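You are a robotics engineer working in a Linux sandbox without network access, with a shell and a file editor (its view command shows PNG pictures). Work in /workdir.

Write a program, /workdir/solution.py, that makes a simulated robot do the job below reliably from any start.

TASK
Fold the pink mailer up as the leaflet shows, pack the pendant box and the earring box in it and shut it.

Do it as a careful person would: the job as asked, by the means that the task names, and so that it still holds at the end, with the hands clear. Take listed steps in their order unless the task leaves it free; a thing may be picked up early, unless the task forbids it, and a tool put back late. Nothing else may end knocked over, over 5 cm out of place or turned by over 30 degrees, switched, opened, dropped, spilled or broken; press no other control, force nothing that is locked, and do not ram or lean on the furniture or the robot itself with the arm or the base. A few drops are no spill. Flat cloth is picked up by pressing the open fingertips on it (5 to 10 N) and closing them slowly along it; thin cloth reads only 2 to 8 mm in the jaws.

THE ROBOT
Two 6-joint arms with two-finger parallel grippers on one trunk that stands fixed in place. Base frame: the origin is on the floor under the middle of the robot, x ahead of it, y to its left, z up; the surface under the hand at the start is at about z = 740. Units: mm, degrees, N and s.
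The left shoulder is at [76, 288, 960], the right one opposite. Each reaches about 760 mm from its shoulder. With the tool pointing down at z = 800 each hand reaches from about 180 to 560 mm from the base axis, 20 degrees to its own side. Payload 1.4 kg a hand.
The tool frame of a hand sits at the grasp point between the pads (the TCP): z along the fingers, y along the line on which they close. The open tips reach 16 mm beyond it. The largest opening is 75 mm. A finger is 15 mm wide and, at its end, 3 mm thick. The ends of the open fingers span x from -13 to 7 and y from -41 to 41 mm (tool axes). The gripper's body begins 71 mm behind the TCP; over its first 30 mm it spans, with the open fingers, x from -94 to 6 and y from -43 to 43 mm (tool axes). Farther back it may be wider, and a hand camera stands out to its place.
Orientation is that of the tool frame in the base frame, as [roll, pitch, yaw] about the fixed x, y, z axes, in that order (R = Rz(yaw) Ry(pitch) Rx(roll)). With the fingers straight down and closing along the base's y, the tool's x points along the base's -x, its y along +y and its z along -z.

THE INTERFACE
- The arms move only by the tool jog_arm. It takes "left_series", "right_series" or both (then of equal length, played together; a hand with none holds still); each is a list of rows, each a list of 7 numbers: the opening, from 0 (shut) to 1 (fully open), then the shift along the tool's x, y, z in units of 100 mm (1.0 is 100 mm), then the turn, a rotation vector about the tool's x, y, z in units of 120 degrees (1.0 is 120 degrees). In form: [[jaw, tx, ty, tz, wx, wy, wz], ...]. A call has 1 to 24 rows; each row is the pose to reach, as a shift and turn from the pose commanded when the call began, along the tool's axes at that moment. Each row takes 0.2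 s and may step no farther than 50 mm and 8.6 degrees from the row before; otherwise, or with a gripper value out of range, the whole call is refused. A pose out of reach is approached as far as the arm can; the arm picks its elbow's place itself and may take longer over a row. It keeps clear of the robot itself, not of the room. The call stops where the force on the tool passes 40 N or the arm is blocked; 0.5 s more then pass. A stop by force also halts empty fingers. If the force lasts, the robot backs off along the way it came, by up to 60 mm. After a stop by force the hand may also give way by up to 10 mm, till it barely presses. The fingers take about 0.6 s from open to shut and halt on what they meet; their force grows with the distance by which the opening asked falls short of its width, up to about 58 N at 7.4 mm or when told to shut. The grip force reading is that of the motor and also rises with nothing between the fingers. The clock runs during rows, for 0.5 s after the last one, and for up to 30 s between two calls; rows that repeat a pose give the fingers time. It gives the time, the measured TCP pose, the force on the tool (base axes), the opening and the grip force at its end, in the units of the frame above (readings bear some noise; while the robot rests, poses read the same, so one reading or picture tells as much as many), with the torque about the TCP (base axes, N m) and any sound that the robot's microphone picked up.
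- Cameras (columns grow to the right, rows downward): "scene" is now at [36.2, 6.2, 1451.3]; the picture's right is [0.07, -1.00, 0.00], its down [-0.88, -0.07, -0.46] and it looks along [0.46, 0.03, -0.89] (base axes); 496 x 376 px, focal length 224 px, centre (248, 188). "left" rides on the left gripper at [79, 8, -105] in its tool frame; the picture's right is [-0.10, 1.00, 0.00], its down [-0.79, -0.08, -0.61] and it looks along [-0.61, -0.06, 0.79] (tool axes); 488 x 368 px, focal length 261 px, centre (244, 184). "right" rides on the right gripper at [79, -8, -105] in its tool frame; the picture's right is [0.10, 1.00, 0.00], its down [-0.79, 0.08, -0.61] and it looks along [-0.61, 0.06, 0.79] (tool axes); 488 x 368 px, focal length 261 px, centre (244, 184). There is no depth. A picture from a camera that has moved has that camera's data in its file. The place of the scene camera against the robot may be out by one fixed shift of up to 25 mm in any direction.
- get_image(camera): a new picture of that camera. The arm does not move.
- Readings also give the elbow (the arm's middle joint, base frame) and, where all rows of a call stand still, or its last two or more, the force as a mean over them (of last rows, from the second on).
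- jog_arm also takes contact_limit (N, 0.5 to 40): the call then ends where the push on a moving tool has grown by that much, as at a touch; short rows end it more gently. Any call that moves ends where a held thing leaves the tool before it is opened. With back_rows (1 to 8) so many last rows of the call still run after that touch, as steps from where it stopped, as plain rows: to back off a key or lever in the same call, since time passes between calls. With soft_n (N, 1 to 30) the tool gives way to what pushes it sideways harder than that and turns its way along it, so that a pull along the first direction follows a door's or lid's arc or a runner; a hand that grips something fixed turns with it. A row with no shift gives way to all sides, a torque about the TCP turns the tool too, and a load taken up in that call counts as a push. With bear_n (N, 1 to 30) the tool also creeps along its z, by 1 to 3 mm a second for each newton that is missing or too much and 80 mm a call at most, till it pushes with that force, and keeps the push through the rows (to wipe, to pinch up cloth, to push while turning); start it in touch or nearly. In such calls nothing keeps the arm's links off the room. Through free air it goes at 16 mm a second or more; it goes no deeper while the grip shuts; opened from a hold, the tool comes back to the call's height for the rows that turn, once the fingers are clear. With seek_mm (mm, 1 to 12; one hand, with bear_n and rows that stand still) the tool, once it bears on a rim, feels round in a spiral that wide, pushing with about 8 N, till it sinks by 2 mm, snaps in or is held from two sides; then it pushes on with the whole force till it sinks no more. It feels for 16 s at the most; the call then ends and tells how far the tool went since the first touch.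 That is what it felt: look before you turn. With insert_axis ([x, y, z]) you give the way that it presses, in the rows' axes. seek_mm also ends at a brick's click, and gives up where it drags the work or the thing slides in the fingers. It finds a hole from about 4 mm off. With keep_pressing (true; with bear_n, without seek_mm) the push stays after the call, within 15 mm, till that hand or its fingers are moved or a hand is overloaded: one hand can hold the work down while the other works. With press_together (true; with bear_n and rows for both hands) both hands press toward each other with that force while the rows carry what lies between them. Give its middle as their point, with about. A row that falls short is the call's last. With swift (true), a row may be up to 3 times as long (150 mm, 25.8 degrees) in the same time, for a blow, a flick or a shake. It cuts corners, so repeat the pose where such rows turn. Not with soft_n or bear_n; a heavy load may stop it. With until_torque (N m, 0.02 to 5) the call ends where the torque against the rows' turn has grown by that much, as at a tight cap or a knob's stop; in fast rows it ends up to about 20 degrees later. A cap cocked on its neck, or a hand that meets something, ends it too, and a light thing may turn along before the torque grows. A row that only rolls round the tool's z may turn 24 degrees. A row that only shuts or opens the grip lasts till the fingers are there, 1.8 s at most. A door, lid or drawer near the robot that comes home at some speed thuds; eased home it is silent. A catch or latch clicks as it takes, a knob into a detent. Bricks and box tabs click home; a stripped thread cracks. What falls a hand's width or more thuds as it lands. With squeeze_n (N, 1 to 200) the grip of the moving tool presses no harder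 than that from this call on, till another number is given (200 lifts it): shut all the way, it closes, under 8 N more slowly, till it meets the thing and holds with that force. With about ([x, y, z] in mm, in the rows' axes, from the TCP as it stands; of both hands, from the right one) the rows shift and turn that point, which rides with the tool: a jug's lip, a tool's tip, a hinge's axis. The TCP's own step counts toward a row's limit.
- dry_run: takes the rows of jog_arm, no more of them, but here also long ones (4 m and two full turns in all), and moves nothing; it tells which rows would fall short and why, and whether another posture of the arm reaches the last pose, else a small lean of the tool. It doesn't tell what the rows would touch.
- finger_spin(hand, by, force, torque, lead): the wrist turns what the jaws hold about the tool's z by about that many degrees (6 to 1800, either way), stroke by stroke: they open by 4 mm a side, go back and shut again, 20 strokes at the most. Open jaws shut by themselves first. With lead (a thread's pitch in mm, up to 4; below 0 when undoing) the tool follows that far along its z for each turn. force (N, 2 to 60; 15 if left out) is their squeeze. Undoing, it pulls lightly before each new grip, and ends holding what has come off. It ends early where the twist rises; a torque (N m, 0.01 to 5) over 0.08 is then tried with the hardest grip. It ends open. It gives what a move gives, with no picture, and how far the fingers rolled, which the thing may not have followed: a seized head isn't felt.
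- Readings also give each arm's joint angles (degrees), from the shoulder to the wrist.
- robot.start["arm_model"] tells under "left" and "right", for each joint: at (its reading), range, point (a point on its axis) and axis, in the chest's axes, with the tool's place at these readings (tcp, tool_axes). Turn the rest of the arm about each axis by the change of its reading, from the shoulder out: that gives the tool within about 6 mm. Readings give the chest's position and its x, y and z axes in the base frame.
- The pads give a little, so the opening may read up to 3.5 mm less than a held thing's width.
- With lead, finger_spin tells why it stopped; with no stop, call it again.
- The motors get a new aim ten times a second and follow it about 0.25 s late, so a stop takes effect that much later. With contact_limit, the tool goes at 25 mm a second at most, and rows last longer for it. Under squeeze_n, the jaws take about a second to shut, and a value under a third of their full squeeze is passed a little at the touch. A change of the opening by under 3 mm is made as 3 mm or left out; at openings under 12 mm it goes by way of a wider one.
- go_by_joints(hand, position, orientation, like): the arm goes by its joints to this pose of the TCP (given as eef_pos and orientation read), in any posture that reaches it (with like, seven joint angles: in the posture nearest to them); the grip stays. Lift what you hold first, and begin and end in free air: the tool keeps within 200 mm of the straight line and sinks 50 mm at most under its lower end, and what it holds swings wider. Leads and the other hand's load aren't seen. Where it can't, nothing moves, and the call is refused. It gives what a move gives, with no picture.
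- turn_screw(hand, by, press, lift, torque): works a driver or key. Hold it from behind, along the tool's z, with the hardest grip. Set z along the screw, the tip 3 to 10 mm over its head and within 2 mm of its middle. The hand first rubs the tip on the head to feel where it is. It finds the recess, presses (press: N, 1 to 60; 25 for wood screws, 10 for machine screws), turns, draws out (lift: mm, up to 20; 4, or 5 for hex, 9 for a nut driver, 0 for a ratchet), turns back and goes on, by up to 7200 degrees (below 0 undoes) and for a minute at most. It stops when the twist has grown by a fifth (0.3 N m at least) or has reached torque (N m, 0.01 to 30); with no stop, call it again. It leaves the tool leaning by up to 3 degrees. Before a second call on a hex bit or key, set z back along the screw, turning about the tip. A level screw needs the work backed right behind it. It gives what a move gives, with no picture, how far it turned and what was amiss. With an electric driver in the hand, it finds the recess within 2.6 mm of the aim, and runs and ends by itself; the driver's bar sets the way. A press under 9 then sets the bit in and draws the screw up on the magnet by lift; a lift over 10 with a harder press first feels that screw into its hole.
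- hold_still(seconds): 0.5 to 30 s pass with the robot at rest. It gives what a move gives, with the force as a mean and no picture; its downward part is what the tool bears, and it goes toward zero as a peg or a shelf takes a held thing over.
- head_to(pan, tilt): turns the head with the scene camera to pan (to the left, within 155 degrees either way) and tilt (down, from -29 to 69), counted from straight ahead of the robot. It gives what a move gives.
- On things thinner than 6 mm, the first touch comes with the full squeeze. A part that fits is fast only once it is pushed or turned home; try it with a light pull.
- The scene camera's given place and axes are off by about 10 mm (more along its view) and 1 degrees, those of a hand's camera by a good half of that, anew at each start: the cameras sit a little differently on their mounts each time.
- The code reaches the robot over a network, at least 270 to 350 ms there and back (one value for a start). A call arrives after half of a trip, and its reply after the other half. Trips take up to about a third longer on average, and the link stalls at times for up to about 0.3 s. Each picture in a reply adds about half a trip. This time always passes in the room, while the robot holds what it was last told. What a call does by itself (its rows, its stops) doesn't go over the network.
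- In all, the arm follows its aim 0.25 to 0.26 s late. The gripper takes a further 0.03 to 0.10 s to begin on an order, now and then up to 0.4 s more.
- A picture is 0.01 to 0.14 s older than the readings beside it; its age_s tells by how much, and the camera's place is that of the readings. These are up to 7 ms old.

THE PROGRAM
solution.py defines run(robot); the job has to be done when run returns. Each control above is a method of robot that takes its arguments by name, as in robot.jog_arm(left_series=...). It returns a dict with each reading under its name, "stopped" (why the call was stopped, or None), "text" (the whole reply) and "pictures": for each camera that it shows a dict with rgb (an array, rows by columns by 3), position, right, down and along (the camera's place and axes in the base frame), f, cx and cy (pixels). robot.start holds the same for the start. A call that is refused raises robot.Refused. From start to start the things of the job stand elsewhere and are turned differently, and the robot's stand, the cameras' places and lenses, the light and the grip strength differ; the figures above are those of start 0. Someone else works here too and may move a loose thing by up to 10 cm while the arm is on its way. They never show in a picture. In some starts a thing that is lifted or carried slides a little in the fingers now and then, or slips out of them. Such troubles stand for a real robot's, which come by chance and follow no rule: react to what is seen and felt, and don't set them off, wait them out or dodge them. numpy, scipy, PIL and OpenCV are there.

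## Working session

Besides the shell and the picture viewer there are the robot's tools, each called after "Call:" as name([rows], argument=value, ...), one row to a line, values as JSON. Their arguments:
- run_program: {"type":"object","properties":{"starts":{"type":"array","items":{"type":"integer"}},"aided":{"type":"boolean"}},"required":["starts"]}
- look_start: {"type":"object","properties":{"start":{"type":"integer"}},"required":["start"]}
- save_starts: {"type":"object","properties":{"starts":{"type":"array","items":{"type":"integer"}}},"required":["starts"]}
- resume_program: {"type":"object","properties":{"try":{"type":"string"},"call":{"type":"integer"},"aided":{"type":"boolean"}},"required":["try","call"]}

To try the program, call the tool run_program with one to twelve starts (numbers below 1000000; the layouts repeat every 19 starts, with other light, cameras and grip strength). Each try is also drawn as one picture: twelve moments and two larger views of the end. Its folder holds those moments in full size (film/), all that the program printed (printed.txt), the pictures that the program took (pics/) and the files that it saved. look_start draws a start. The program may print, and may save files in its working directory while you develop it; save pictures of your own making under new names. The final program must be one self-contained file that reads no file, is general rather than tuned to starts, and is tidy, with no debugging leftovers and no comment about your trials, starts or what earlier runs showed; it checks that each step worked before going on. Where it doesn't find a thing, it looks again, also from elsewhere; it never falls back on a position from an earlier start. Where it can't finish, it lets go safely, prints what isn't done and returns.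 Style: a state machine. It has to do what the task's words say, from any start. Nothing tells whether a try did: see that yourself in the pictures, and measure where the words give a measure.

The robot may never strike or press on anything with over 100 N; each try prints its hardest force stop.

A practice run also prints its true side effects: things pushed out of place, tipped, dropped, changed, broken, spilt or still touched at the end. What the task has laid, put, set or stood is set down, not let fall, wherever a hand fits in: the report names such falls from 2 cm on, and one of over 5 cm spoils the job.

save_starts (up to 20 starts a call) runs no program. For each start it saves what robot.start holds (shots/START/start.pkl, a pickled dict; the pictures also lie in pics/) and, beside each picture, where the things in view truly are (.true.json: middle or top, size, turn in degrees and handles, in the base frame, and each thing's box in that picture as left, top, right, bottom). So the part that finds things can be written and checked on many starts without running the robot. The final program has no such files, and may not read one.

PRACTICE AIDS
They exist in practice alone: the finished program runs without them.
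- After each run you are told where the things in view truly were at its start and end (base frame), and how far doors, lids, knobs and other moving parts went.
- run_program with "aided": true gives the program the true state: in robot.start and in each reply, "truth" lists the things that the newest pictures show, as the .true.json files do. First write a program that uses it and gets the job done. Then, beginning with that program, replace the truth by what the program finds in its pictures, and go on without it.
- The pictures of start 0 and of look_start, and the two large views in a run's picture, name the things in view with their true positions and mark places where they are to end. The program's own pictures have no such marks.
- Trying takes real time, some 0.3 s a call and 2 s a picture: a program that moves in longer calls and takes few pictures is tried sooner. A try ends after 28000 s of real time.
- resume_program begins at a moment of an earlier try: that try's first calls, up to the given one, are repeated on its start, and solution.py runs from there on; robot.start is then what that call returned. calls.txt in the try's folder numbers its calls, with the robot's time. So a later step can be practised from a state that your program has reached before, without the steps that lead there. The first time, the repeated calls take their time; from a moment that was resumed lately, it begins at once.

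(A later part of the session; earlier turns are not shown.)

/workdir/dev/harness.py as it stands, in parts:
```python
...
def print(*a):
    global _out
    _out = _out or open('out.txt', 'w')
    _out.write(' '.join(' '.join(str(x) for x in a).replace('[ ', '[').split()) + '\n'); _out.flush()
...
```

Call:
run_program(starts=[12,13,6,7,18,10], aided=true)

```text
start 12: the program ran to its end; ended at 325 s after 131 calls; force stops 0; side effects: mailer is still touched; picture: runs/083_start12/film.png
truly, at the start (base frame, mm): pink mailer middle [290.0, 248.0, 741.0], turned -66.0 degrees; pendant box middle [371.0, -163.0, 757.0], turned -172.0 degrees; pink mailer inside top [293.0, 249.0, 743.0], turned -66.0 degrees; earring box middle [357.0, -59.0, 757.0], turned -172.0 degrees; pink mailer back wall middle [368.0, 282.0, 741.0], turned to -0.0 degrees (shut 90.0, open 0.0); pink mailer front wall middle [212.0, 213.0, 741.0], turned to 0.0 degrees (shut 90.0, open 0.0); order board middle [364.0, -114.0, 744.0], turned -172.0 degrees; pink mailer left outer wall middle [242.0, 358.0, 741.0], turned to -0.0 degrees (shut 90.0, open 0.0); pink mailer right outer wall middle [338.0, 138.0, 741.0], turned to -0.0 degrees (shut 90.0, open 0.0); pink mailer left back ear middle [323.0, 381.0, 741.0], turned to 0.0 degrees (shut 90.0, open 0.0); pink mailer right back ear middle [410.0, 182.0, 741.0], turned to 0.0 degrees (shut 90.0, open 0.0); pink mailer right inner wall middle [365.0, 74.0, 741.0], turned to 0.0 degrees (shut 90.0, open 0.0); pink mailer left front ear middle [169.0, 314.0, 741.0], turned to -0.0 degrees (shut 90.0, open 0.0); pink mailer right front ear middle [256.0, 114.0, 741.0], turned to -0.0 degrees (shut 90.0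, open 0.0); pink mailer left wall top middle [228.0, 390.0, 741.0], turned to 0.0 degrees (shut 90.0, open 0.0); pink mailer lid middle [445.0, 315.0, 741.0], turned to -0.0 degrees (shut 90.0, open 0.0)
truly, at the end (base frame, mm): pink mailer middle [321.0, 239.0, 742.0], turned -89.0 degrees; pendant box middle [371.0, -163.0, 757.0], turned -172.0 degrees; pink mailer inside top [325.0, 239.0, 743.0], turned -89.0 degrees; earring box middle [357.0, -59.0, 757.0], turned -172.0 degrees; pink mailer front wall middle [236.0, 238.0, 742.0], turned to 1.3 degrees (shut 90.0, open 0.0); pink mailer right front ear middle [238.0, 129.0, 742.0], turned to 0.1 degrees (shut 90.0, open 0.0); pink mailer right outer wall middle [322.0, 119.0, 742.0], turned to 0.8 degrees (shut 90.0, open 0.0); pink mailer right wall top middle [322.0, 84.0, 742.0], turned to -0.1 degrees (shut 90.0, open 0.0); pink mailer left lid wing middle [462.0, 339.0, 816.0], turned to 21.6 degrees (shut 90.0, open 0.0); pink mailer back wall middle [400.0, 239.0, 760.0], turned to 35.7 degrees (shut 90.0, open 0.0); pink mailer right back ear middle [400.0, 131.0, 759.0], turned to 0.3 degrees (shut 90.0, open 0.0); pink mailer right inner wall middle [323.0, 50.0, 743.0], turned to 0.1 degrees (shut 90.0, open 0.0); pink mailer left front ear middle [236.0, 347.0, 742.0], turned to 0.1 degrees (shut 90.0, open 0.0); pink mailer lid middle [468.0, 240.0, 809.0], turned to 0.6 degrees (shut 90.0, open 0.0); pink mailer left outer wall middle [320.0, 359.0, 742.0], turned to 0.6 degrees (shut 90.0, open 0.0); pink mailer tuck flap middle [533.0, 241.0, 857.0], turned to 0.3 degrees (shut 90.0, open 0.0)
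truly, parts that move: pink mailer back wall turns from 90 (shut) to 0 (open) degrees: -0 at the start, -0.1 to 83.4 on the way, 35.7 at the end; pink mailer front wall turns from 90 (shut) to 0 (open) degrees: 0 at the start, 0 to 4.1 on the way, 1.3 at the end; pink mailer left outer wall turns from 90 (shut) to 0 (open) degrees: -0 at the start, -0 to 0.9 on the way, 0.6 at the end; pink mailer right outer wall turns from 90 (shut) to 0 (open) degrees: -0 at the start, -0 to 1.4 on the way, 0.8 at the end; pink mailer left back ear turns from 90 (shut) to 0 (open) degrees: 0 at the start, 0 to 0.3 on the way, 0.2 at the end; pink mailer right back ear turns from 90 (shut) to 0 (open) degrees: 0 at the start, 0 to 0.3 on the way, 0.3 at the end; pink mailer right inner wall turns from 90 (shut) to 0 (open) degrees: 0 at the start, 0 to 0.2 on the way, 0.1 at the end; pink mailer left front ear turns from 90 (shut) to 0 (open) degrees: -0 at the start, -0 to 0.1 on the way, 0.1 at the end

start 13: the program ran to its end; ended at 347 s after 134 calls; force stops 0; side effects: mailer is still touched; picture: runs/083_start13/film.png
truly, at the start (base frame, mm): pink mailer middle [338.0, 166.0, 741.0], turned -113.0 degrees; pendant box middle [403.0, -161.0, 757.0], turned 126.0 degrees; pink mailer inside top [342.0, 164.0, 743.0], turned -113.0 degrees; earring box middle [487.0, -99.0, 757.0], turned 126.0 degrees; pink mailer front wall middle [260.0, 200.0, 741.0], turned to 0.0 degrees (shut 90.0, open 0.0); pink mailer left outer wall middle [386.0, 276.0, 741.0], turned to -0.0 degrees (shut 90.0, open 0.0); pink mailer left front ear middle [304.0, 299.0, 741.0], turned to -0.0 degrees (shut 90.0, open 0.0); pink mailer back wall middle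 [417.0, 132.0, 741.0], turned to -0.0 degrees (shut 90.0, open 0.0); pink mailer left wall top middle [400.0, 308.0, 741.0], turned to 0.0 degrees (shut 90.0, open 0.0); pink mailer left back ear middle [459.0, 232.0, 741.0], turned to 0.0 degrees (shut 90.0, open 0.0); pink mailer right front ear middle [218.0, 100.0, 741.0], turned to -0.0 degrees (shut 90.0, open 0.0); pink mailer right outer wall middle [291.0, 56.0, 741.0], turned to -0.0 degrees (shut 90.0, open 0.0); pink mailer left inner wall middle [414.0, 339.0, 741.0], turned to 0.0 degrees (shut 90.0, open 0.0); pink mailer right back ear middle [372.0, 33.0, 741.0], turned to 0.0 degrees (shut 90.0, open 0.0); pink mailer right wall top middle [277.0, 24.0, 741.0], turned to 0.0 degrees (shut 90.0, open 0.0); pink mailer lid middle [494.0, 98.0, 741.0], turned to -0.0 degrees (shut 90.0, open 0.0)
truly, at the end (base frame, mm): pink mailer middle [311.0, 194.0, 742.0], turned -86.0 degrees; pendant box middle [403.0, -161.0, 757.0], turned 126.0 degrees; pink mailer inside top [315.0, 195.0, 743.0], turned -86.0 degrees; earring box middle [487.0, -99.0, 757.0], turned 126.0 degrees; pink mailer front wall middle [226.0, 189.0, 742.0], turned to 1.3 degrees (shut 90.0, open 0.0); pink mailer right front ear middle [234.0, 80.0, 742.0], turned to 0.1 degrees (shut 90.0, open 0.0); pink mailer right outer wall middle [319.0, 75.0, 742.0], turned to 0.8 degrees (shut 90.0, open 0.0); pink mailer right wall top middle [321.0, 40.0, 742.0], turned to -0.0 degrees (shut 90.0, open 0.0); pink mailer left lid wing middle [447.0, 302.0, 816.0], turned to 20.9 degrees (shut 90.0, open 0.0); pink mailer back wall middle [391.0, 200.0, 760.0], turned to 35.6 degrees (shut 90.0, open 0.0); pink mailer right back ear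 middle [397.0, 91.0, 759.0], turned to 0.1 degrees (shut 90.0, open 0.0); pink mailer right inner wall middle [324.0, 6.0, 743.0], turned to -0.0 degrees (shut 90.0, open 0.0); pink mailer left front ear middle [220.0, 297.0, 742.0], turned to 0.0 degrees (shut 90.0, open 0.0); pink mailer lid middle [458.0, 204.0, 809.0], turned to 0.6 degrees (shut 90.0, open 0.0); pink mailer tuck flap middle [523.0, 208.0, 857.0], turned to 0.3 degrees (shut 90.0, open 0.0); pink mailer left outer wall middle [303.0, 314.0, 742.0], turned to 0.6 degrees (shut 90.0, open 0.0)
truly, parts that move: pink mailer front wall turns from 90 (shut) to 0 (open) degrees: 0 at the start, 0 to 3.4 on the way, 1.3 at the end; pink mailer left outer wall turns from 90 (shut) to 0 (open) degrees: -0 at the start, -0 to 0.9 on the way, 0.6 at the end; pink mailer left front ear turns from 90 (shut) to 0 (open) degrees: -0 at the start, -0 to -0 on the way, 0 at the end; pink mailer back wall turns from 90 (shut) to 0 (open) degrees: -0 at the start, -0.1 to 83.9 on the way, 35.6 at the end; pink mailer left wall top turns from 90 (shut) to 0 (open) degrees: 0 at the start, 0 to 0 on the way, -0 at the end; pink mailer left back ear turns from 90 (shut) to 0 (open) degrees: 0 at the start, 0 to 0.3 on the way, 0.2 at the end; pink mailer right front ear turns from 90 (shut) to 0 (open) degrees: -0 at the start, -0 to 0.1 on the way, 0.1 at the end; pink mailer right outer wall turns from 90 (shut) to 0 (open) degrees: -0 at the start, -0 to 1.5 on the way, 0.8 at the end

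start 6: the program ran to its end; ended at 384 s after 151 calls; force stops 0; side effects: mailer on the floor; picture: runs/083_start6/film.png
truly, at the start (base frame, mm): pink mailer middle [495.0, 218.0, 741.0], turned -101.0 degrees; pendant box middle [577.0, -188.0, 757.0], turned 157.0 degrees; pink mailer inside top [498.0, 217.0, 743.0], turned -101.0 degrees; earring box middle [618.0, -91.0, 757.0], turned 157.0 degrees; pink mailer front wall middle [411.0, 234.0, 741.0], turned to 0.0 degrees (shut 90.0, open 0.0); pink mailer right front ear middle [392.0, 127.0, 741.0], turned to -0.0 degrees (shut 90.0, open 0.0); pink mailer left front ear middle [432.0, 340.0, 741.0], turned to -0.0 degrees (shut 90.0, open 0.0); pink mailer right outer wall middle [472.0, 100.0, 741.0], turned to -0.0 degrees (shut 90.0, open 0.0); pink mailer right wall top middle [466.0, 66.0, 741.0], turned to 0.0 degrees (shut 90.0, open 0.0); pink mailer left outer wall middle [517.0, 336.0, 741.0], turned to -0.0 degrees (shut 90.0, open 0.0); pink mailer right inner wall middle [460.0, 32.0, 741.0], turned to 0.0 degrees (shut 90.0, open 0.0); pink mailer left wall top middle [523.0, 370.0, 741.0], turned to 0.0 degrees (shut 90.0, open 0.0); pink mailer back wall middle [579.0, 202.0, 741.0], turned to -0.0 degrees (shut 90.0, open 0.0); pink mailer left inner wall middle [529.0, 404.0, 741.0], turned to 0.0 degrees (shut 90.0, open 0.0); pink mailer right back ear middle [557.0, 96.0, 741.0], turned to 0.0 degrees (shut 90.0, open 0.0); pink mailer left back ear middle [597.0, 309.0, 741.0], turned to 0.0 degrees (shut 90.0, open 0.0)
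truly, at the end (base frame, mm): pink mailer middle [358.0, -6.0, 2.0], turned -126.0 degrees; pendant box middle [577.0, -188.0, 757.0], turned 157.0 degrees; pink mailer inside top [361.0, -8.0, 3.0], turned -126.0 degrees; earring box middle [618.0, -91.0, 757.0], turned 157.0 degrees; order board middle [597.0, -142.0, 744.0], turned 157.0 degrees; mailer leaflet middle [944.0, 302.0, 873.0], turned -96.0 degrees
truly, parts that move: pink mailer front wall turns from 90 (shut) to 0 (open) degrees: 0 at the start, 0 to 0.1 on the way, 0.1 at the end; pink mailer right front ear turns from 90 (shut) to 0 (open) degrees: -0 at the start, -0 to -0 on the way, 0 at the end; pink mailer left front ear turns from 90 (shut) to 0 (open) degrees: -0 at the start, -0 to 0.1 on the way, 0 at the end; pink mailer right outer wall turns from 90 (shut) to 0 (open) degrees: -0 at the start, -0 to 0.1 on the way, 0.1 at the end; pink mailer right wall top turns from 90 (shut) to 0 (open) degrees: 0 at the start, -0.1 to 0 on the way, -0.1 at the end; pink mailer left outer wall turns from 90 (shut) to 0 (open) degrees: -0 at the start, -0 to 0.1 on the way, 0.1 at the end; pink mailer right inner wall turns from 90 (shut) to 0 (open) degrees: 0 at the start, 0 to 0.2 on the way, 0 at the end; pink mailer left wall top turns from 90 (shut) to 0 (open) degrees: 0 at the start, 0 to 0 on the way, 0 at the end

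start 7: the program ran to its end; ended at 373 s after 141 calls; force stops 0; side effects: mailer is still touched; picture: runs/083_start7/film.png
truly, at the start (base frame, mm): pink mailer middle [290.0, 56.0, 741.0], turned -68.0 degrees; pendant box middle [389.0, -315.0, 757.0], turned -173.0 degrees; pink mailer inside top [293.0, 57.0, 743.0], turned -68.0 degrees; earring box middle [376.0, -210.0, 757.0], turned -173.0 degrees; order board middle [383.0, -265.0, 744.0], turned -173.0 degrees; pink mailer front wall middle [211.0, 24.0, 741.0], turned to 0.0 degrees (shut 90.0, open 0.0); pink mailer back wall middle [369.0, 88.0, 741.0], turned to -0.0 degrees (shut 90.0, open 0.0); pink mailer right outer wall middle [335.0, -55.0, 741.0], turned to -0.0 degrees (shut 90.0, open 0.0); pink mailer left outer wall middle [245.0, 167.0, 741.0], turned to -0.0 degrees (shut 90.0, open 0.0); pink mailer right inner wall middle [360.0, -120.0, 741.0], turned to 0.0 degrees (shut 90.0, open 0.0); pink mailer right front ear middle [252.0, -76.0, 741.0], turned to -0.0 degrees (shut 90.0, open 0.0); pink mailer left front ear middle [171.0, 125.0, 741.0], turned to -0.0 degrees (shut 90.0, open 0.0); pink mailer right back ear middle [408.0, -14.0, 741.0], turned to 0.0 degrees (shut 90.0, open 0.0); pink mailer left back ear middle [327.0, 188.0, 741.0], turned to 0.0 degrees (shut 90.0, open 0.0); pink mailer right wall top middle [348.0, -88.0, 741.0], turned to 0.0 degrees (shut 90.0, open 0.0); pink mailer left wall top middle [232.0, 199.0, 741.0], turned to 0.0 degrees (shut 90.0, open 0.0)
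truly, at the end (base frame, mm): pink mailer middle [328.0, 175.0, 742.0], turned -89.0 degrees; pendant box middle [389.0, -315.0, 757.0], turned -173.0 degrees; pink mailer inside top [332.0, 175.0, 743.0], turned -89.0 degrees; earring box middle [376.0, -210.0, 757.0], turned -173.0 degrees; pink mailer front wall middle [243.0, 174.0, 742.0], turned to 1.3 degrees (shut 90.0, open 0.0); pink mailer right front ear middle [246.0, 65.0, 742.0], turned to 0.1 degrees (shut 90.0, open 0.0); pink mailer right outer wall middle [330.0, 55.0, 742.0], turned to 0.8 degrees (shut 90.0, open 0.0); pink mailer left lid wing middle [468.0, 275.0, 817.0], turned to 27.0 degrees (shut 90.0, open 0.0); pink mailer right wall top middle [331.0, 20.0, 742.0], turned to -0.2 degrees (shut 90.0, open 0.0); pink mailer left back ear middle [405.0, 285.0, 759.0], turned to 0.3 degrees (shut 90.0, open 0.0); pink mailer back wall middle [408.0, 177.0, 760.0], turned to 35.1 degrees (shut 90.0, open 0.0); pink mailer right back ear middle [409.0, 68.0, 759.0], turned to 0.1 degrees (shut 90.0, open 0.0); pink mailer right inner wall middle [331.0, -14.0, 743.0], turned to 0.2 degrees (shut 90.0, open 0.0); pink mailer left front ear middle [242.0, 283.0, 742.0], turned to 0.0 degrees (shut 90.0, open 0.0); pink mailer lid middle [476.0, 178.0, 809.0], turned to 0.6 degrees (shut 90.0, open 0.0); pink mailer left outer wall middle [326.0, 295.0, 742.0], turned to 0.5 degrees (shut 90.0, open 0.0)
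truly, parts that move: pink mailer front wall turns from 90 (shut) to 0 (open) degrees: 0 at the start, 0 to 1.4 on the way, 1.3 at the end; pink mailer back wall turns from 90 (shut) to 0 (open) degrees: -0 at the start, -0.1 to 81.4 on the way, 35.1 at the end; pink mailer right outer wall turns from 90 (shut) to 0 (open) degrees: -0 at the start, -0 to 1 on the way, 0.8 at the end; pink mailer left outer wall turns from 90 (shut) to 0 (open) degrees: -0 at the start, -0 to 0.6 on the way, 0.5 at the end; pink mailer right inner wall turns from 90 (shut) to 0 (open) degrees: 0 at the start, 0 to 0.2 on the way, 0.2 at the end; pink mailer right front ear turns from 90 (shut) to 0 (open) degrees: -0 at the start, -0 to 0.1 on the way, 0.1 at the end; pink mailer left front ear turns from 90 (shut) to 0 (open) degrees: -0 at the start, -0 to -0 on the way, 0 at the end; pink mailer right back ear turns from 90 (shut) to 0 (open) degrees: 0 at the start, 0 to 0.1 on the way, 0.1 at the end

start 18: the program ran to its end; ended at 670 s after 262 calls; force stops 0; side effects: mailer is still touched; mailer front is still touched; picture: runs/083_start18/film.png
truly, at the start (base frame, mm): pink mailer middle [346.0, 238.0, 741.0], turned -70.0 degrees; pendant box middle [419.0, -123.0, 757.0], turned -19.0 degrees; pink mailer inside top [350.0, 239.0, 743.0], turned -70.0 degrees; earring box middle [385.0, -223.0, 757.0], turned -19.0 degrees; pink mailer front wall middle [266.0, 209.0, 741.0], turned to 0.0 degrees (shut 90.0, open 0.0); pink mailer right front ear middle [304.0, 107.0, 741.0], turned to -0.0 degrees (shut 90.0, open 0.0); pink mailer right outer wall middle [387.0, 125.0, 741.0], turned to -0.0 degrees (shut 90.0, open 0.0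); pink mailer left front ear middle [230.0, 312.0, 741.0], turned to -0.0 degrees (shut 90.0, open 0.0); pink mailer right wall top middle [398.0, 92.0, 741.0], turned to 0.0 degrees (shut 90.0, open 0.0); pink mailer left outer wall middle [306.0, 351.0, 741.0], turned to -0.0 degrees (shut 90.0, open 0.0); pink mailer back wall middle [427.0, 267.0, 741.0], turned to -0.0 degrees (shut 90.0, open 0.0); pink mailer right back ear middle [462.0, 164.0, 741.0], turned to 0.0 degrees (shut 90.0, open 0.0); pink mailer right inner wall middle [410.0, 60.0, 741.0], turned to 0.0 degrees (shut 90.0, open 0.0); pink mailer left wall top middle [294.0, 384.0, 741.0], turned to 0.0 degrees (shut 90.0, open 0.0); pink mailer left back ear middle [389.0, 369.0, 741.0], turned to 0.0 degrees (shut 90.0, open 0.0); pink mailer left inner wall middle [282.0, 416.0, 741.0], turned to 0.0 degrees (shut 90.0, open 0.0)
truly, at the end (base frame, mm): pink mailer middle [383.0, 210.0, 741.0], turned -93.0 degrees; pendant box middle [419.0, -123.0, 757.0], turned -19.0 degrees; pink mailer inside top [387.0, 209.0, 743.0], turned -93.0 degrees; earring box middle [385.0, -223.0, 757.0], turned -19.0 degrees; pink mailer front wall middle [328.0, 212.0, 773.0], turned to 88.2 degrees (shut 90.0, open 0.0); pink mailer left front ear middle [334.0, 321.0, 772.0], turned to -0.4 degrees (shut 90.0, open 0.0); pink mailer left outer wall middle [389.0, 329.0, 742.0], turned to 0.1 degrees (shut 90.0, open 0.0); pink mailer left wall top middle [391.0, 364.0, 742.0], turned to -0.0 degrees (shut 90.0, open 0.0); pink mailer back wall middle [440.0, 207.0, 773.0], turned to 83.8 degrees (shut 90.0, open 0.0); pink mailer right front ear middle [332.0, 105.0, 772.0], turned to 21.8 degrees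 (shut 90.0, open 0.0); pink mailer left back ear middle [452.0, 314.0, 771.0], turned to -15.8 degrees (shut 90.0, open 0.0); pink mailer left inner wall middle [393.0, 399.0, 742.0], turned to -0.0 degrees (shut 90.0, open 0.0); pink mailer right lid wing middle [444.0, 106.0, 857.0], turned to 0.0 degrees (shut 90.0, open 0.0); pink mailer left lid wing middle [447.0, 305.0, 857.0], turned to 19.0 degrees (shut 90.0, open 0.0); pink mailer lid middle [449.0, 206.0, 856.0], turned to 0.5 degrees (shut 90.0, open 0.0); pink mailer right outer wall middle [377.0, 90.0, 742.0], turned to 0.1 degrees (shut 90.0, open 0.0)
truly, parts that move: pink mailer front wall turns from 90 (shut) to 0 (open) degrees: 0 at the start, 0 to 88.2 on the way, 88.2 at the end; pink mailer right front ear turns from 90 (shut) to 0 (open) degrees: -0 at the start, -0 to 44.6 on the way, 21.8 at the end; pink mailer right outer wall turns from 90 (shut) to 0 (open) degrees: -0 at the start, -0.5 to 1.2 on the way, 0.1 at the end; pink mailer left front ear turns from 90 (shut) to 0 (open) degrees: -0 at the start, -0.5 to -0 on the way, -0.4 at the end; pink mailer right wall top turns from 90 (shut) to 0 (open) degrees: 0 at the start, -0.6 to 1 on the way, 1 at the end; pink mailer left outer wall turns from 90 (shut) to 0 (open) degrees: -0 at the start, -0 to 2.4 on the way, 0.1 at the end; pink mailer back wall turns from 90 (shut) to 0 (open) degrees: -0 at the start, -0.1 to 150.2 on the way, 83.8 at the end; pink mailer right back ear turns from 90 (shut) to 0 (open) degrees: 0 at the start, -29.9 to 0.8 on the way, -15.9 at the end

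start 10: the program ran to its end; ended at 339 s after 135 calls; force stops 0; side effects: mailer is still touched; picture: runs/083_start10/film.png
truly, at the start (base frame, mm): pink mailer middle [434.0, 232.0, 741.0], turned -92.0 degrees; pendant box middle [509.0, -93.0, 757.0], turned -23.0 degrees; pink mailer inside top [438.0, 232.0, 743.0], turned -92.0 degrees; earring box middle [468.0, -189.0, 757.0], turned -23.0 degrees; pink mailer right front ear middle [347.0, 126.0, 741.0], turned to -0.0 degrees (shut 90.0, open 0.0); pink mailer front wall middle [349.0, 234.0, 741.0], turned to 0.0 degrees (shut 90.0, open 0.0); pink mailer right outer wall middle [430.0, 112.0, 741.0], turned to -0.0 degrees (shut 90.0, open 0.0); pink mailer right wall top middle [429.0, 77.0, 741.0], turned to 0.0 degrees (shut 90.0, open 0.0); pink mailer left front ear middle [354.0, 343.0, 741.0], turned to -0.0 degrees (shut 90.0, open 0.0); pink mailer right inner wall middle [428.0, 43.0, 741.0], turned to 0.0 degrees (shut 90.0, open 0.0); pink mailer right back ear middle [515.0, 120.0, 741.0], turned to 0.0 degrees (shut 90.0, open 0.0); pink mailer left outer wall middle [438.0, 352.0, 741.0], turned to -0.0 degrees (shut 90.0, open 0.0); pink mailer back wall middle [520.0, 229.0, 741.0], turned to -0.0 degrees (shut 90.0, open 0.0); pink mailer left wall top middle [439.0, 386.0, 741.0], turned to 0.0 degrees (shut 90.0, open 0.0); pink mailer left back ear middle [522.0, 338.0, 741.0], turned to 0.0 degrees (shut 90.0, open 0.0); pink mailer left inner wall middle [440.0, 421.0, 741.0], turned to 0.0 degrees (shut 90.0, open 0.0)
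truly, at the end (base frame, mm): pink mailer middle [323.0, 191.0, 741.0], turned -91.0 degrees; pendant box middle [509.0, -93.0, 757.0], turned -23.0 degrees; pink mailer inside top [327.0, 191.0, 743.0], turned -91.0 degrees; earring box middle [468.0, -189.0, 757.0], turned -23.0 degrees; pink mailer front wall middle [238.0, 193.0, 742.0], turned to 1.3 degrees (shut 90.0, open 0.0); pink mailer right front ear middle [237.0, 84.0, 742.0], turned to 0.1 degrees (shut 90.0, open 0.0); pink mailer right outer wall middle [321.0, 71.0, 742.0], turned to 0.8 degrees (shut 90.0, open 0.0); pink mailer left lid wing middle [468.0, 286.0, 817.0], turned to 21.5 degrees (shut 90.0, open 0.0); pink mailer right wall top middle [320.0, 36.0, 742.0], turned to -0.1 degrees (shut 90.0, open 0.0); pink mailer back wall middle [403.0, 189.0, 760.0], turned to 36.0 degrees (shut 90.0, open 0.0); pink mailer left back ear middle [404.0, 298.0, 759.0], turned to 0.3 degrees (shut 90.0, open 0.0); pink mailer right back ear middle [399.0, 80.0, 759.0], turned to 0.1 degrees (shut 90.0, open 0.0); pink mailer right inner wall middle [319.0, 2.0, 743.0], turned to 0.1 degrees (shut 90.0, open 0.0); pink mailer left front ear middle [242.0, 302.0, 742.0], turned to 0.0 degrees (shut 90.0, open 0.0); pink mailer lid middle [470.0, 187.0, 810.0], turned to 0.6 degrees (shut 90.0, open 0.0); pink mailer left outer wall middle [326.0, 311.0, 742.0], turned to 0.7 degrees (shut 90.0, open 0.0)
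truly, parts that move: pink mailer right front ear turns from 90 (shut) to 0 (open) degrees: -0 at the start, -0 to 0.1 on the way, 0.1 at the end; pink mailer front wall turns from 90 (shut) to 0 (open) degrees: 0 at the start, 0 to 2.4 on the way, 1.3 at the end; pink mailer right outer wall turns from 90 (shut) to 0 (open) degrees: -0 at the start, -0 to 1.2 on the way, 0.8 at the end; pink mailer right wall top turns from 90 (shut) to 0 (open) degrees: 0 at the start, -0.2 to 0 on the way, -0.1 at the end; pink mailer left front ear turns from 90 (shut) to 0 (open) degrees: -0 at the start, -0 to 0.1 on the way, 0 at the end; pink mailer right inner wall turns from 90 (shut) to 0 (open) degrees: 0 at the start, 0 to 0.2 on the way, 0.1 at the end; pink mailer right back ear turns from 90 (shut) to 0 (open) degrees: 0 at the start, 0 to 0.1 on the way, 0.1 at the end; pink mailer left outer wall turns from 90 (shut) to 0 (open) degrees: -0 at the start, -0 to 0.8 on the way, 0.7 at the end
```

```bash
cd /workdir; cat > dev/s.sh <<'E'
#!/bin/bash
# s.sh run [context]: troubles of each try
cd /workdir; for R in $(ls -d runs/$1_* | sort -V); do echo "== $R: $(grep -E '^[0-9]+ ' $R/out.txt | tail -1 | cut -c1-60) $(tail -2 $R/out.txt | tr '\n' ' ' | cut -c1-110)"; python3 - $R/out.txt <<'P'
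import sys,re,collections
last='';c=collections.Counter()
for l in open(sys.argv[1]):
    m=re.match(r'(\d+) (.*) \[call (\d+)',l)
    if m:
        c[m[2]]+=1
        if c[m[2]]>1+m[2].startswith('pack'): print('   again',m[1],m[2])
        last=m[1]
    elif re.match('Could|Traceback|\w*Error',l) or l.startswith('TEXT') and 'left the tool' not in l: print('  ',last,l.strip()[:150])
P
done
E
chmod +x dev/s.sh; dev/s.sh 083; grep -h SOUND runs/083*/out.txt | cut -d' ' -f3- | sort | uniq -c
```

```text
== runs/083_start6: 4 lift the back wall [call 100 t 283 cpu 25] STOPPED END cpu 35 wall 203 calls 151 
   4 Could not see how the mailer stands: the mailer does not look as expected.
   4 Could not see how the mailer stands: the mailer does not look as expected.
   4 Could not see how the mailer stands: the mailer does not look as expected.
   4 Could not see how the mailer stands: the mailer does not look as expected.
== runs/083_start7: 4 lift the back wall [call 106 t 298 cpu 26] STOPPED END cpu 33 wall 189 calls 141 
   4 Could not see how the mailer stands: the mailer does not look as expected.
   4 Could not see how the mailer stands: the mailer does not look as expected.
   4 Could not see how the mailer stands: the mailer does not look as expected.
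   4 Could not see how the mailer stands: the mailer does not look as expected.
== runs/083_start10: 4 lift the back wall [call 98 t 273 cpu 26] STOPPED END cpu 31 wall 187 calls 135 
   4 Could not see how the mailer stands: the mailer does not look as expected.
   4 Could not see how the mailer stands: the mailer does not look as expected.
   4 Could not see how the mailer stands: the mailer does not look as expected.
   4 Could not see how the mailer stands: the mailer does not look as expected.
== runs/083_start12: 4 lift the back wall [call 93 t 247 cpu 25] STOPPED END cpu 34 wall 173 calls 131 
   4 Could not see how the mailer stands: the mailer does not look as expected.
   4 Could not see how the mailer stands: the mailer does not look as expected.
   4 Could not see how the mailer stands: the mailer does not look as expected.
   4 Could not see how the mailer stands: the mailer does not look as expected.
== runs/083_start13: 4 lift the back wall [call 99 t 281 cpu 25] STOPPED END cpu 30 wall 174 calls 134 
   4 Could not see how the mailer stands: the mailer does not look as expected.
   4 Could not see how the mailer stands: the mailer does not look as expected.
   4 Could not see how the mailer stands: the mailer does not look as expected.
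   4 Could not see how the mailer stands: the mailer does not look as expected.
== runs/083_start18: 11 clasp the front wall [call 237 t 627 cpu 54] STOPPED END cpu 56 wall 353 calls 262 
   again 4 hook the left lid wing
   11 Could not see how the mailer stands: the mailer does not look as expected.
   11 Could not see how the mailer stands: the mailer does not look as expected.
   11 Could not see how the mailer stands: the mailer does not look as expected.
   11 Could not see how the mailer stands: the mailer does not look as expected.
      1 heard: thud {}<stdin>:9: SyntaxWarning: invalid escape sequence '\w'
<stdin>:9: SyntaxWarning: invalid escape sequence '\w'
<stdin>:9: SyntaxWarning: invalid escape sequence '\w'
<stdin>:9: SyntaxWarning: invalid escape sequence '\w'
<stdin>:9: SyntaxWarning: invalid escape sequence '\w'
<stdin>:9: SyntaxWarning: invalid escape sequence '\w'
```

```bash
cd /workdir && wc -l src/*.py dev/*.py && cat src/a_geom.py src/b_arm.py
```

```text
   102 src/a_geom.py
   205 src/b_arm.py
   122 src/c_mailer.py
   353 src/d_sight.py
   235 src/e_motion.py
   240 src/f_watch.py
   150 src/g_strokes.py
   170 src/h_holds.py
   262 src/i_folds.py
   118 src/j_pack.py
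   266 src/k_job.py
     2 src/z_run.py
    30 dev/bundle.py
     1 dev/c4.py
    18 dev/cal4.py
    16 dev/d1.py
    10 dev/dbg.py
    50 dev/design.py
    22 dev/e1.py
    28 dev/e2.py
    29 dev/e3.py
    41 dev/e4.py
    48 dev/e5.py
    11 dev/ed.py
    30 dev/err.py
    47 dev/fake.py
    14 dev/fing.py
    75 dev/flatfit.py
    60 dev/harness.py
    56 dev/j1.py
    49 dev/kin.py
     9 dev/ld.py
    10 dev/lg.py
    35 dev/lib0.py
    61 dev/lib1.py
   159 dev/lib2.py
    34 dev/map.py
    15 dev/map2.py
     7 dev/mk.py
    13 dev/mont.py
     8 dev/pics.py
    21 dev/rect.py
    12 dev/t1.py
    10 dev/t10.py
    10 dev/t11.py
    14 dev/t2.py
    13 dev/t3.py
    20 dev/t4.py
    27 dev/t5.py
    10 dev/t6.py
     9 dev/t7.py
    18 dev/t8.py
    10 dev/t9.py
     7 dev/tab.py
    17 dev/top.py
    17 dev/top2.py
    12 dev/top3.py
    14 dev/trk.py
    23 dev/vt.py
    42 dev/x1.py
    17 dev/x10.py
    64 dev/x2.py
   131 dev/x3.py
    16 dev/x4.py
    77 dev/x5.py
    90 dev/x6.py
    22 dev/x7.py
    25 dev/x8.py
    20 dev/x9.py
   443 dev/xlib.py
    11 dev/y1.py
  4433 total
"""Folds the pink mailer, packs the pendant box and the earring box in it, and shuts it.

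Units are mm, degrees and N. "World" is the robot's base frame. The mailer's own frame has its
origin on the table under the middle of the base, X toward the lid, Y to the left and Z up.
"""
import itertools
import re
from collections import Counter
from contextlib import suppress
from dataclasses import dataclass, field, replace
from functools import cached_property, partial
from typing import Callable

import cv2
import numpy as np
from scipy.linalg import block_diag
from scipy.ndimage import gaussian_filter1d
from scipy.optimize import least_squares
from scipy.spatial import cKDTree
from scipy.spatial.transform import Rotation

TABLE = 740.0
EX, EY, EZ = np.eye(3)
SIDE = {"left": 1, "right": -1}
OTHER = {"left": "right", "right": "left"}


class Trouble(Exception):
    """A step did not go as planned; the state machine looks again and decides anew."""


# ---------------------------------------------------------------- geometry

def sin(deg):
    return np.sin(np.radians(deg))


def cos(deg):
    return np.cos(np.radians(deg))


def atan2(y, x):
    return np.degrees(np.arctan2(y, x))


def wrap(deg):
    return (deg + 180) % 360 - 180


def norm(v):
    return np.linalg.norm(v, axis=-1)


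def dot(a, b):
    return np.sum(a * b, axis=-1)


def vec(x, y, z):
    return np.stack(np.broadcast_arrays(x, y, z), axis=-1).astype(float)


def turn(rotvec):
    return Rotation.from_rotvec(np.array(rotvec, float), degrees=True).as_matrix()


def rotvec(matrix):
    return Rotation.from_matrix(matrix).as_rotvec(degrees=True)


def heading(deg):
    return vec(cos(deg), sin(deg), 0)


def tool(camera, lean=0, toward=0):
    """Orientation of a hand that points down with its camera on the side `camera` (an azimuth),
    after its wrist has leant over by `lean` toward the azimuth `toward`."""
    return turn(lean * heading(toward + 90)) @ turn((camera - 180) * EZ) @ np.diag([-1.0, 1, -1])


def line(a, b, step):
    a, b = np.asarray(a, float), np.asarray(b, float)
    return np.linspace(a, b, int(norm(b - a) / step) + 2)


def spread(centre, reach, step):
    return centre + np.linspace(-reach, reach, 2 * int(np.ceil(reach / step)) + 1)


def sheet(corner, along, across, step):
    """Points that cover a parallelogram."""
    return (line(corner, corner + along, step)[:, None] + line(0 * across, across, step)).reshape(-1, 3)


def balls(points, radius=0.0):
    return np.c_[points, np.full(len(points), radius)]


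def given_pose(picture):
    axes = np.column_stack([picture[key] for key in ("right", "down", "along")])
    return np.array(picture["position"], float), Rotation.from_matrix(axes).as_matrix()


# ---------------------------------------------------------------- the arms

JOINT_LOW = np.array([-148.0, -88, 22, -88, 2, -118])
JOINT_HIGH = np.array([173.0, 118, 175, 80, 178, 118])
UPPER_ARM, FOREARM, ELBOW_BEND, WRIST_LINK = 264.0, 252.24, 13.755, 73.95
WRIST = np.array([-44.0, 0, -166.3])             # wrist centre in the tool frame
TIP = np.array([-2.0, 0, 16])                    # midway between the fingertips, in the tool frame
OPEN = 75.0
STIFFNESS = np.radians([80, 80, 80, 10, 10, 10])  # N m per degree of lag
PLAY = np.array([.15, .42, .35, .28, .25, .28])  # lag that friction leaves in each joint
FLEX = np.array([.07, .07, .07, .8, .8, .8])     # degrees per N m that the motors do not read
LINK_MASS = np.array([1.3, .9, .45, .4, .55])
ROOM_SIDE = 660.0                                # the arms keep within this of the robot's middle
PIVOT = np.array([400.0, 0, TABLE])
ERROR_SIZES = np.repeat([2, 2, 6, .6, 12, 1.2, .5], [3, 3, 3, 3, 3, 3, 2])  # usual sizes of an arm's errors


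class Chain:
    """Nominal forward kinematics of an arm, for one posture or an array of them."""

    def __init__(self, hand, q):
        s = SIDE[hand]
        q = np.moveaxis(np.asarray(q, float), -1, 0)
        out = heading(-s * q[0])
        across = np.cross(EZ, out)

        def link(angle):
            return out * sin(angle)[..., None] + EZ * cos(angle)[..., None]

        self.root = np.array([60, 300.0 * s, 960]) + 0 * out
        self.shoulder = self.root + 20 * out
        self.elbow = self.shoulder + UPPER_ARM * link(q[1])
        self.knuckle = self.elbow + FOREARM * link(q[1] + q[2] - ELBOW_BEND)
        last = link(q[1] + q[2] + q[3])
        self.wrist = self.knuckle + WRIST_LINK * last
        self.swing = np.cross(last, across)
        swing, roll = (s * (q[4] - 90))[..., None], (-s * q[5])[..., None]
        y, z = across * cos(swing) - last * sin(swing), last * cos(swing) + across * sin(swing)
        self.axes = np.stack([y * sin(roll) - self.swing * cos(roll), y * cos(roll) + self.swing * sin(roll), z], -1)
        self.tcp = self.wrist - self.axes @ WRIST
        self.joint_axes = np.stack([-s * EZ + 0 * out, across, across, across, s * self.swing, -s * z], -2)
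        self.joint_places = np.stack([self.root, self.shoulder, self.elbow, self.knuckle, self.wrist, self.wrist], -2)

    def torques(self, point, force):
        """Joint torques with which `point` pushes with `force`."""
        lever = (point[..., None, :] - self.joint_places) / 1000
        return dot(np.cross(self.joint_axes, lever), np.asarray(force, float)[..., None, :])

    def weight(self):
        """Joint torques that the arm's own weight exerts."""
        z = self.axes[..., 2]
        centres = [(self.shoulder + self.elbow) / 2, (self.elbow + self.knuckle) / 2, (self.knuckle + self.wrist) / 2,
                   self.wrist + 30 * z, self.wrist + 90 * z + 10 * self.axes[..., 0]]
        return sum(self.torques(c, -9.81 * m * EZ) * (np.arange(6) <= k + 1)
                   for k, (c, m) in enumerate(zip(centres, LINK_MASS)))


def inverse(hand, tcp, axes):
    """Nominal joint angles for TCP poses. Out of reach, the elbow comes out below its range."""
    s = SIDE[hand]
    wrist = tcp + axes @ WRIST - [60, 300.0 * s, 960]
    azimuth = atan2(wrist[..., 1], wrist[..., 0])
    out = heading(azimuth)
    across, z = np.cross(EZ, out), axes[..., 2]
    last = z - across * dot(z, across)[..., None]
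    last = last / norm(last)[..., None]
    swing = atan2(dot(z, across), dot(z, last))
    y = across * cos(swing)[..., None] - last * sin(swing)[..., None]
    roll = atan2(dot(axes[..., 0], y), dot(axes[..., 1], y))
    knuckle = wrist - WRIST_LINK * last - 20 * out
    a, b = dot(knuckle, out), knuckle[..., 2]
    c = (a * a + b * b - UPPER_ARM ** 2 - FOREARM ** 2) / (2 * UPPER_ARM * FOREARM)
    bend = np.degrees(np.arccos(np.clip(c, -1, 1))) - 100 * np.maximum(c - 1, 0)
    shoulder = atan2(a, b) - atan2(FOREARM * sin(bend), UPPER_ARM + FOREARM * cos(bend))
    elbow = bend + ELBOW_BEND
    pitch = wrap(atan2(dot(last, out), last[..., 2]) - shoulder - elbow)
    return np.stack([-s * azimuth, shoulder, elbow, pitch, 90 + s * swing, -s * roll], -1)


def joint_margin(q):
    return np.minimum(q - JOINT_LOW, JOINT_HIGH - q).min(-1)


def hand_distance(points, opening):
    """Distances of points, given in the tool frame, from the fingers and from the rest of the hand."""
    x, y, z = points[..., 0], np.abs(points[..., 1]), points[..., 2]
    depth, gap = 16 - z, y - opening / 2
    fingers = np.maximum.reduce([-depth, depth - 90, x - 6, (-6.5 - depth - x) * .707, -gap,
                                 (gap - 1.5 - .29 * depth) * .96])
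    body = np.maximum.reduce([z + 71, -101 - z, x - 6, -94 - x, y - np.maximum(45, opening / 2 + 27)])
    neck = np.maximum.reduce([z + 101, -190 - z, np.hypot(x + 44, y) - 32])
    camera = np.sqrt((x - np.clip(x, -14, 81)) ** 2 + y ** 2 + (z + 108) ** 2) - 5 - 18 * (x > 55)
    return fingers, np.minimum.reduce([body, neck, camera])


def hand_balls(opening):
    """Balls that outline a hand, in the tool frame."""
    points = [sheet(vec(-94, -max(45, opening / 2 + 27), z), 100 * EX, 2 * max(45, opening / 2 + 27) * EY, 25)
              for z in (-71, -101)]
    for s, depth in itertools.product((1, -1), (0, 20, 40, 60, 85)):
        y = s * (opening / 2 + 1.5 + .29 * depth)
        points.append(line([5.5, y, 16 - depth], [-6.5 - depth, y, 16 - depth], 25))
    return np.r_[balls(np.concatenate(points)), [[81, 0, -108, 23], [30, 0, -108, 6], [-44, 0, -130, 32]]]


def link_balls(chain):
    """Balls that outline an arm from its shoulder to its wrist."""
    places = [chain.wrist, chain.wrist - 55 * chain.swing, chain.knuckle]
    places += [chain.knuckle + (chain.elbow - chain.knuckle) * t for t in (.2, .4, .6, .8, 1)]
    places += [chain.elbow + (chain.shoulder - chain.elbow) * t for t in (.25, .5)]
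    places = np.stack(places, -2)
    return np.concatenate([places, np.full(places.shape[:-1] + (1,), 38.0)], -1)


class Arm:
    """One arm: what its motors read, what it was last told, and how its true pose differs.

    `errors` holds the joints' offsets (0:6), the shift and turn of the camera on its mount (6:12),
    those of the whole arm (12:18), and how much more than FLEX the big and small joints sag (18:20).
    """

    def __init__(self, hand, start):
        self.hand, self.errors = hand, np.zeros(20)
        self.read(start)
        chain, (place, axes) = Chain(hand, self.q), given_pose(start["pictures"][hand])
        self.mount = chain.axes.T @ (place - chain.tcp), chain.axes.T @ axes
        self.jaw, self.drift = min(self.opening, OPEN), np.zeros(6)
        self.load, self.squeeze = 0.0, None  # the radius of what the fingers carry, and how hard they hold it
        self.halt()

    def read(self, reply):
        axes = Rotation.from_euler("xyz", reply[self.hand + "_orientation"], degrees=True).as_matrix()
        self.q = inverse(self.hand, np.array(reply[self.hand + "_eef_pos"], float), axes)
        self.opening = reply[self.hand + "_opening"]

    def halt(self):
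        """After a stop, the robot's command is where the arm stands."""
        self.command, self.target = self.q.copy(), self.q.copy()
        self.trim, self.push = np.zeros(6), np.zeros(6)

    def sag(self, q, errors):
        return errors[:6] + FLEX * (1 + np.repeat(errors[18:], 3)) * Chain(self.hand, q).weight()

    def frame(self, q, errors=None):
        """True place and axes of the tool at the readings q."""
        errors = self.errors if errors is None else errors
        chain, tilt = Chain(self.hand, q + self.sag(q, errors)), turn(errors[15:18])
        return PIVOT + (chain.tcp - PIVOT) @ tilt.T + errors[12:15], tilt @ chain.axes

    def tip(self, q=None):
        tcp, axes = self.frame(self.q if q is None else q)
        return tcp + axes @ TIP, axes

    def strained(self):
        """The readings at which the free arm would stand as it now does under its load."""
        return self.q - FLEX * STIFFNESS * (self.command - self.q - PLAY * self.drift - self.trim)

    def camera(self, q, errors=None):
        errors = self.errors if errors is None else errors
        tcp, axes = self.frame(q, errors)
        return tcp + axes @ (self.mount[0] + errors[6:9]), axes @ turn(errors[9:12]) @ self.mount[1]

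    def posture(self, tip, axes):
        """The readings at which the fingertips truly have this pose."""
        tilt = turn(self.errors[15:18])
        q = inverse(self.hand, PIVOT + (tip - axes @ TIP - PIVOT - self.errors[12:15]) @ tilt, tilt.T @ axes)
        return q - self.sag(q - self.errors[:6], self.errors)

    def outline(self, q, opening):
        """Balls that outline the hand and the arm in one posture."""
        (tcp, axes), hand = self.frame(q), hand_balls(opening)
        return np.r_[np.c_[tcp + hand[:, :3] @ axes.T, hand[:, 3]], link_balls(Chain(self.hand, q))]

    def blockers(self, q, opening):
        """Sets of balls whose hulls cover the arm in a picture: the fingers, the hand's body, its camera, the links."""
        (tcp, axes), chain, parts = self.frame(q), Chain(self.hand, q), []
        for s in (1, -1):
            parts.append([(x, s * (opening / 2 + y), 16 - depth, 2) for depth in (0, 87) for x in (7, -7 - depth)
                          for y in (0, 2 + .3 * depth)])
        parts += [[(x, y, z, 3) for x in (6, -94) for y in (-62, 62) for z in (-71, -101)],
                  [(-14, 0, -108, 8), (60, 0, -108, 8)], [(70, 0, -108, 27), (85, 0, -108, 27)]]
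        parts = [np.c_[tcp + np.array(part)[:, :3] @ axes.T, np.array(part)[:, 3]] for part in parts]
        joints = [tcp + axes @ [-44, 0, -115], chain.wrist, chain.knuckle, chain.elbow, chain.shoulder]
        return parts + [balls(line(a, b, 50), r) for a, b, r in zip(joints, joints[1:], (38, 45, 50, 60))]

    def clearance(self, postures, opening, obstacles):
        """For each posture, how far the fingers and the rest of the arm keep from the obstacle balls."""
        tcp, axes = self.frame(postures)
        fingers, rest = hand_distance((obstacles[:, :3] - tcp[:, None]) @ axes, np.reshape(opening, (-1, 1)))
        links = link_balls(Chain(self.hand, postures))
        centres = links[..., :3]
        squares = dot(centres, centres)[..., None] - 2 * centres @ obstacles[:, :3].T
        arm = np.sqrt(np.abs(squares.min(1) + dot(obstacles[:, :3], obstacles[:, :3]))) - links[0, 0, 3]
        return (fingers - obstacles[:, 3]).min(1), (np.minimum(rest, arm) - obstacles[:, 3]).min(1)

    def headroom(self, postures, opening):
        """For each posture, how far the fingers and the rest of the arm keep from the table and the room's sides."""
        (tcp, axes), hand = self.frame(postures), hand_balls(opening)
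        links = link_balls(Chain(self.hand, postures))
        centres = np.concatenate([tcp[:, None] + hand[:, :3] @ axes.transpose(0, 2, 1), links[..., :3]], 1)
        room = np.minimum(centres[..., 2] - TABLE, ROOM_SIDE - np.abs(centres[..., 1])) - np.r_[hand[:, 3], links[0, :, 3]]
        tips = np.r_[hand[:, 2] > -40, np.zeros(links.shape[1], bool)]
        return room[:, tips].min(1), room[:, ~tips].min(1)
```

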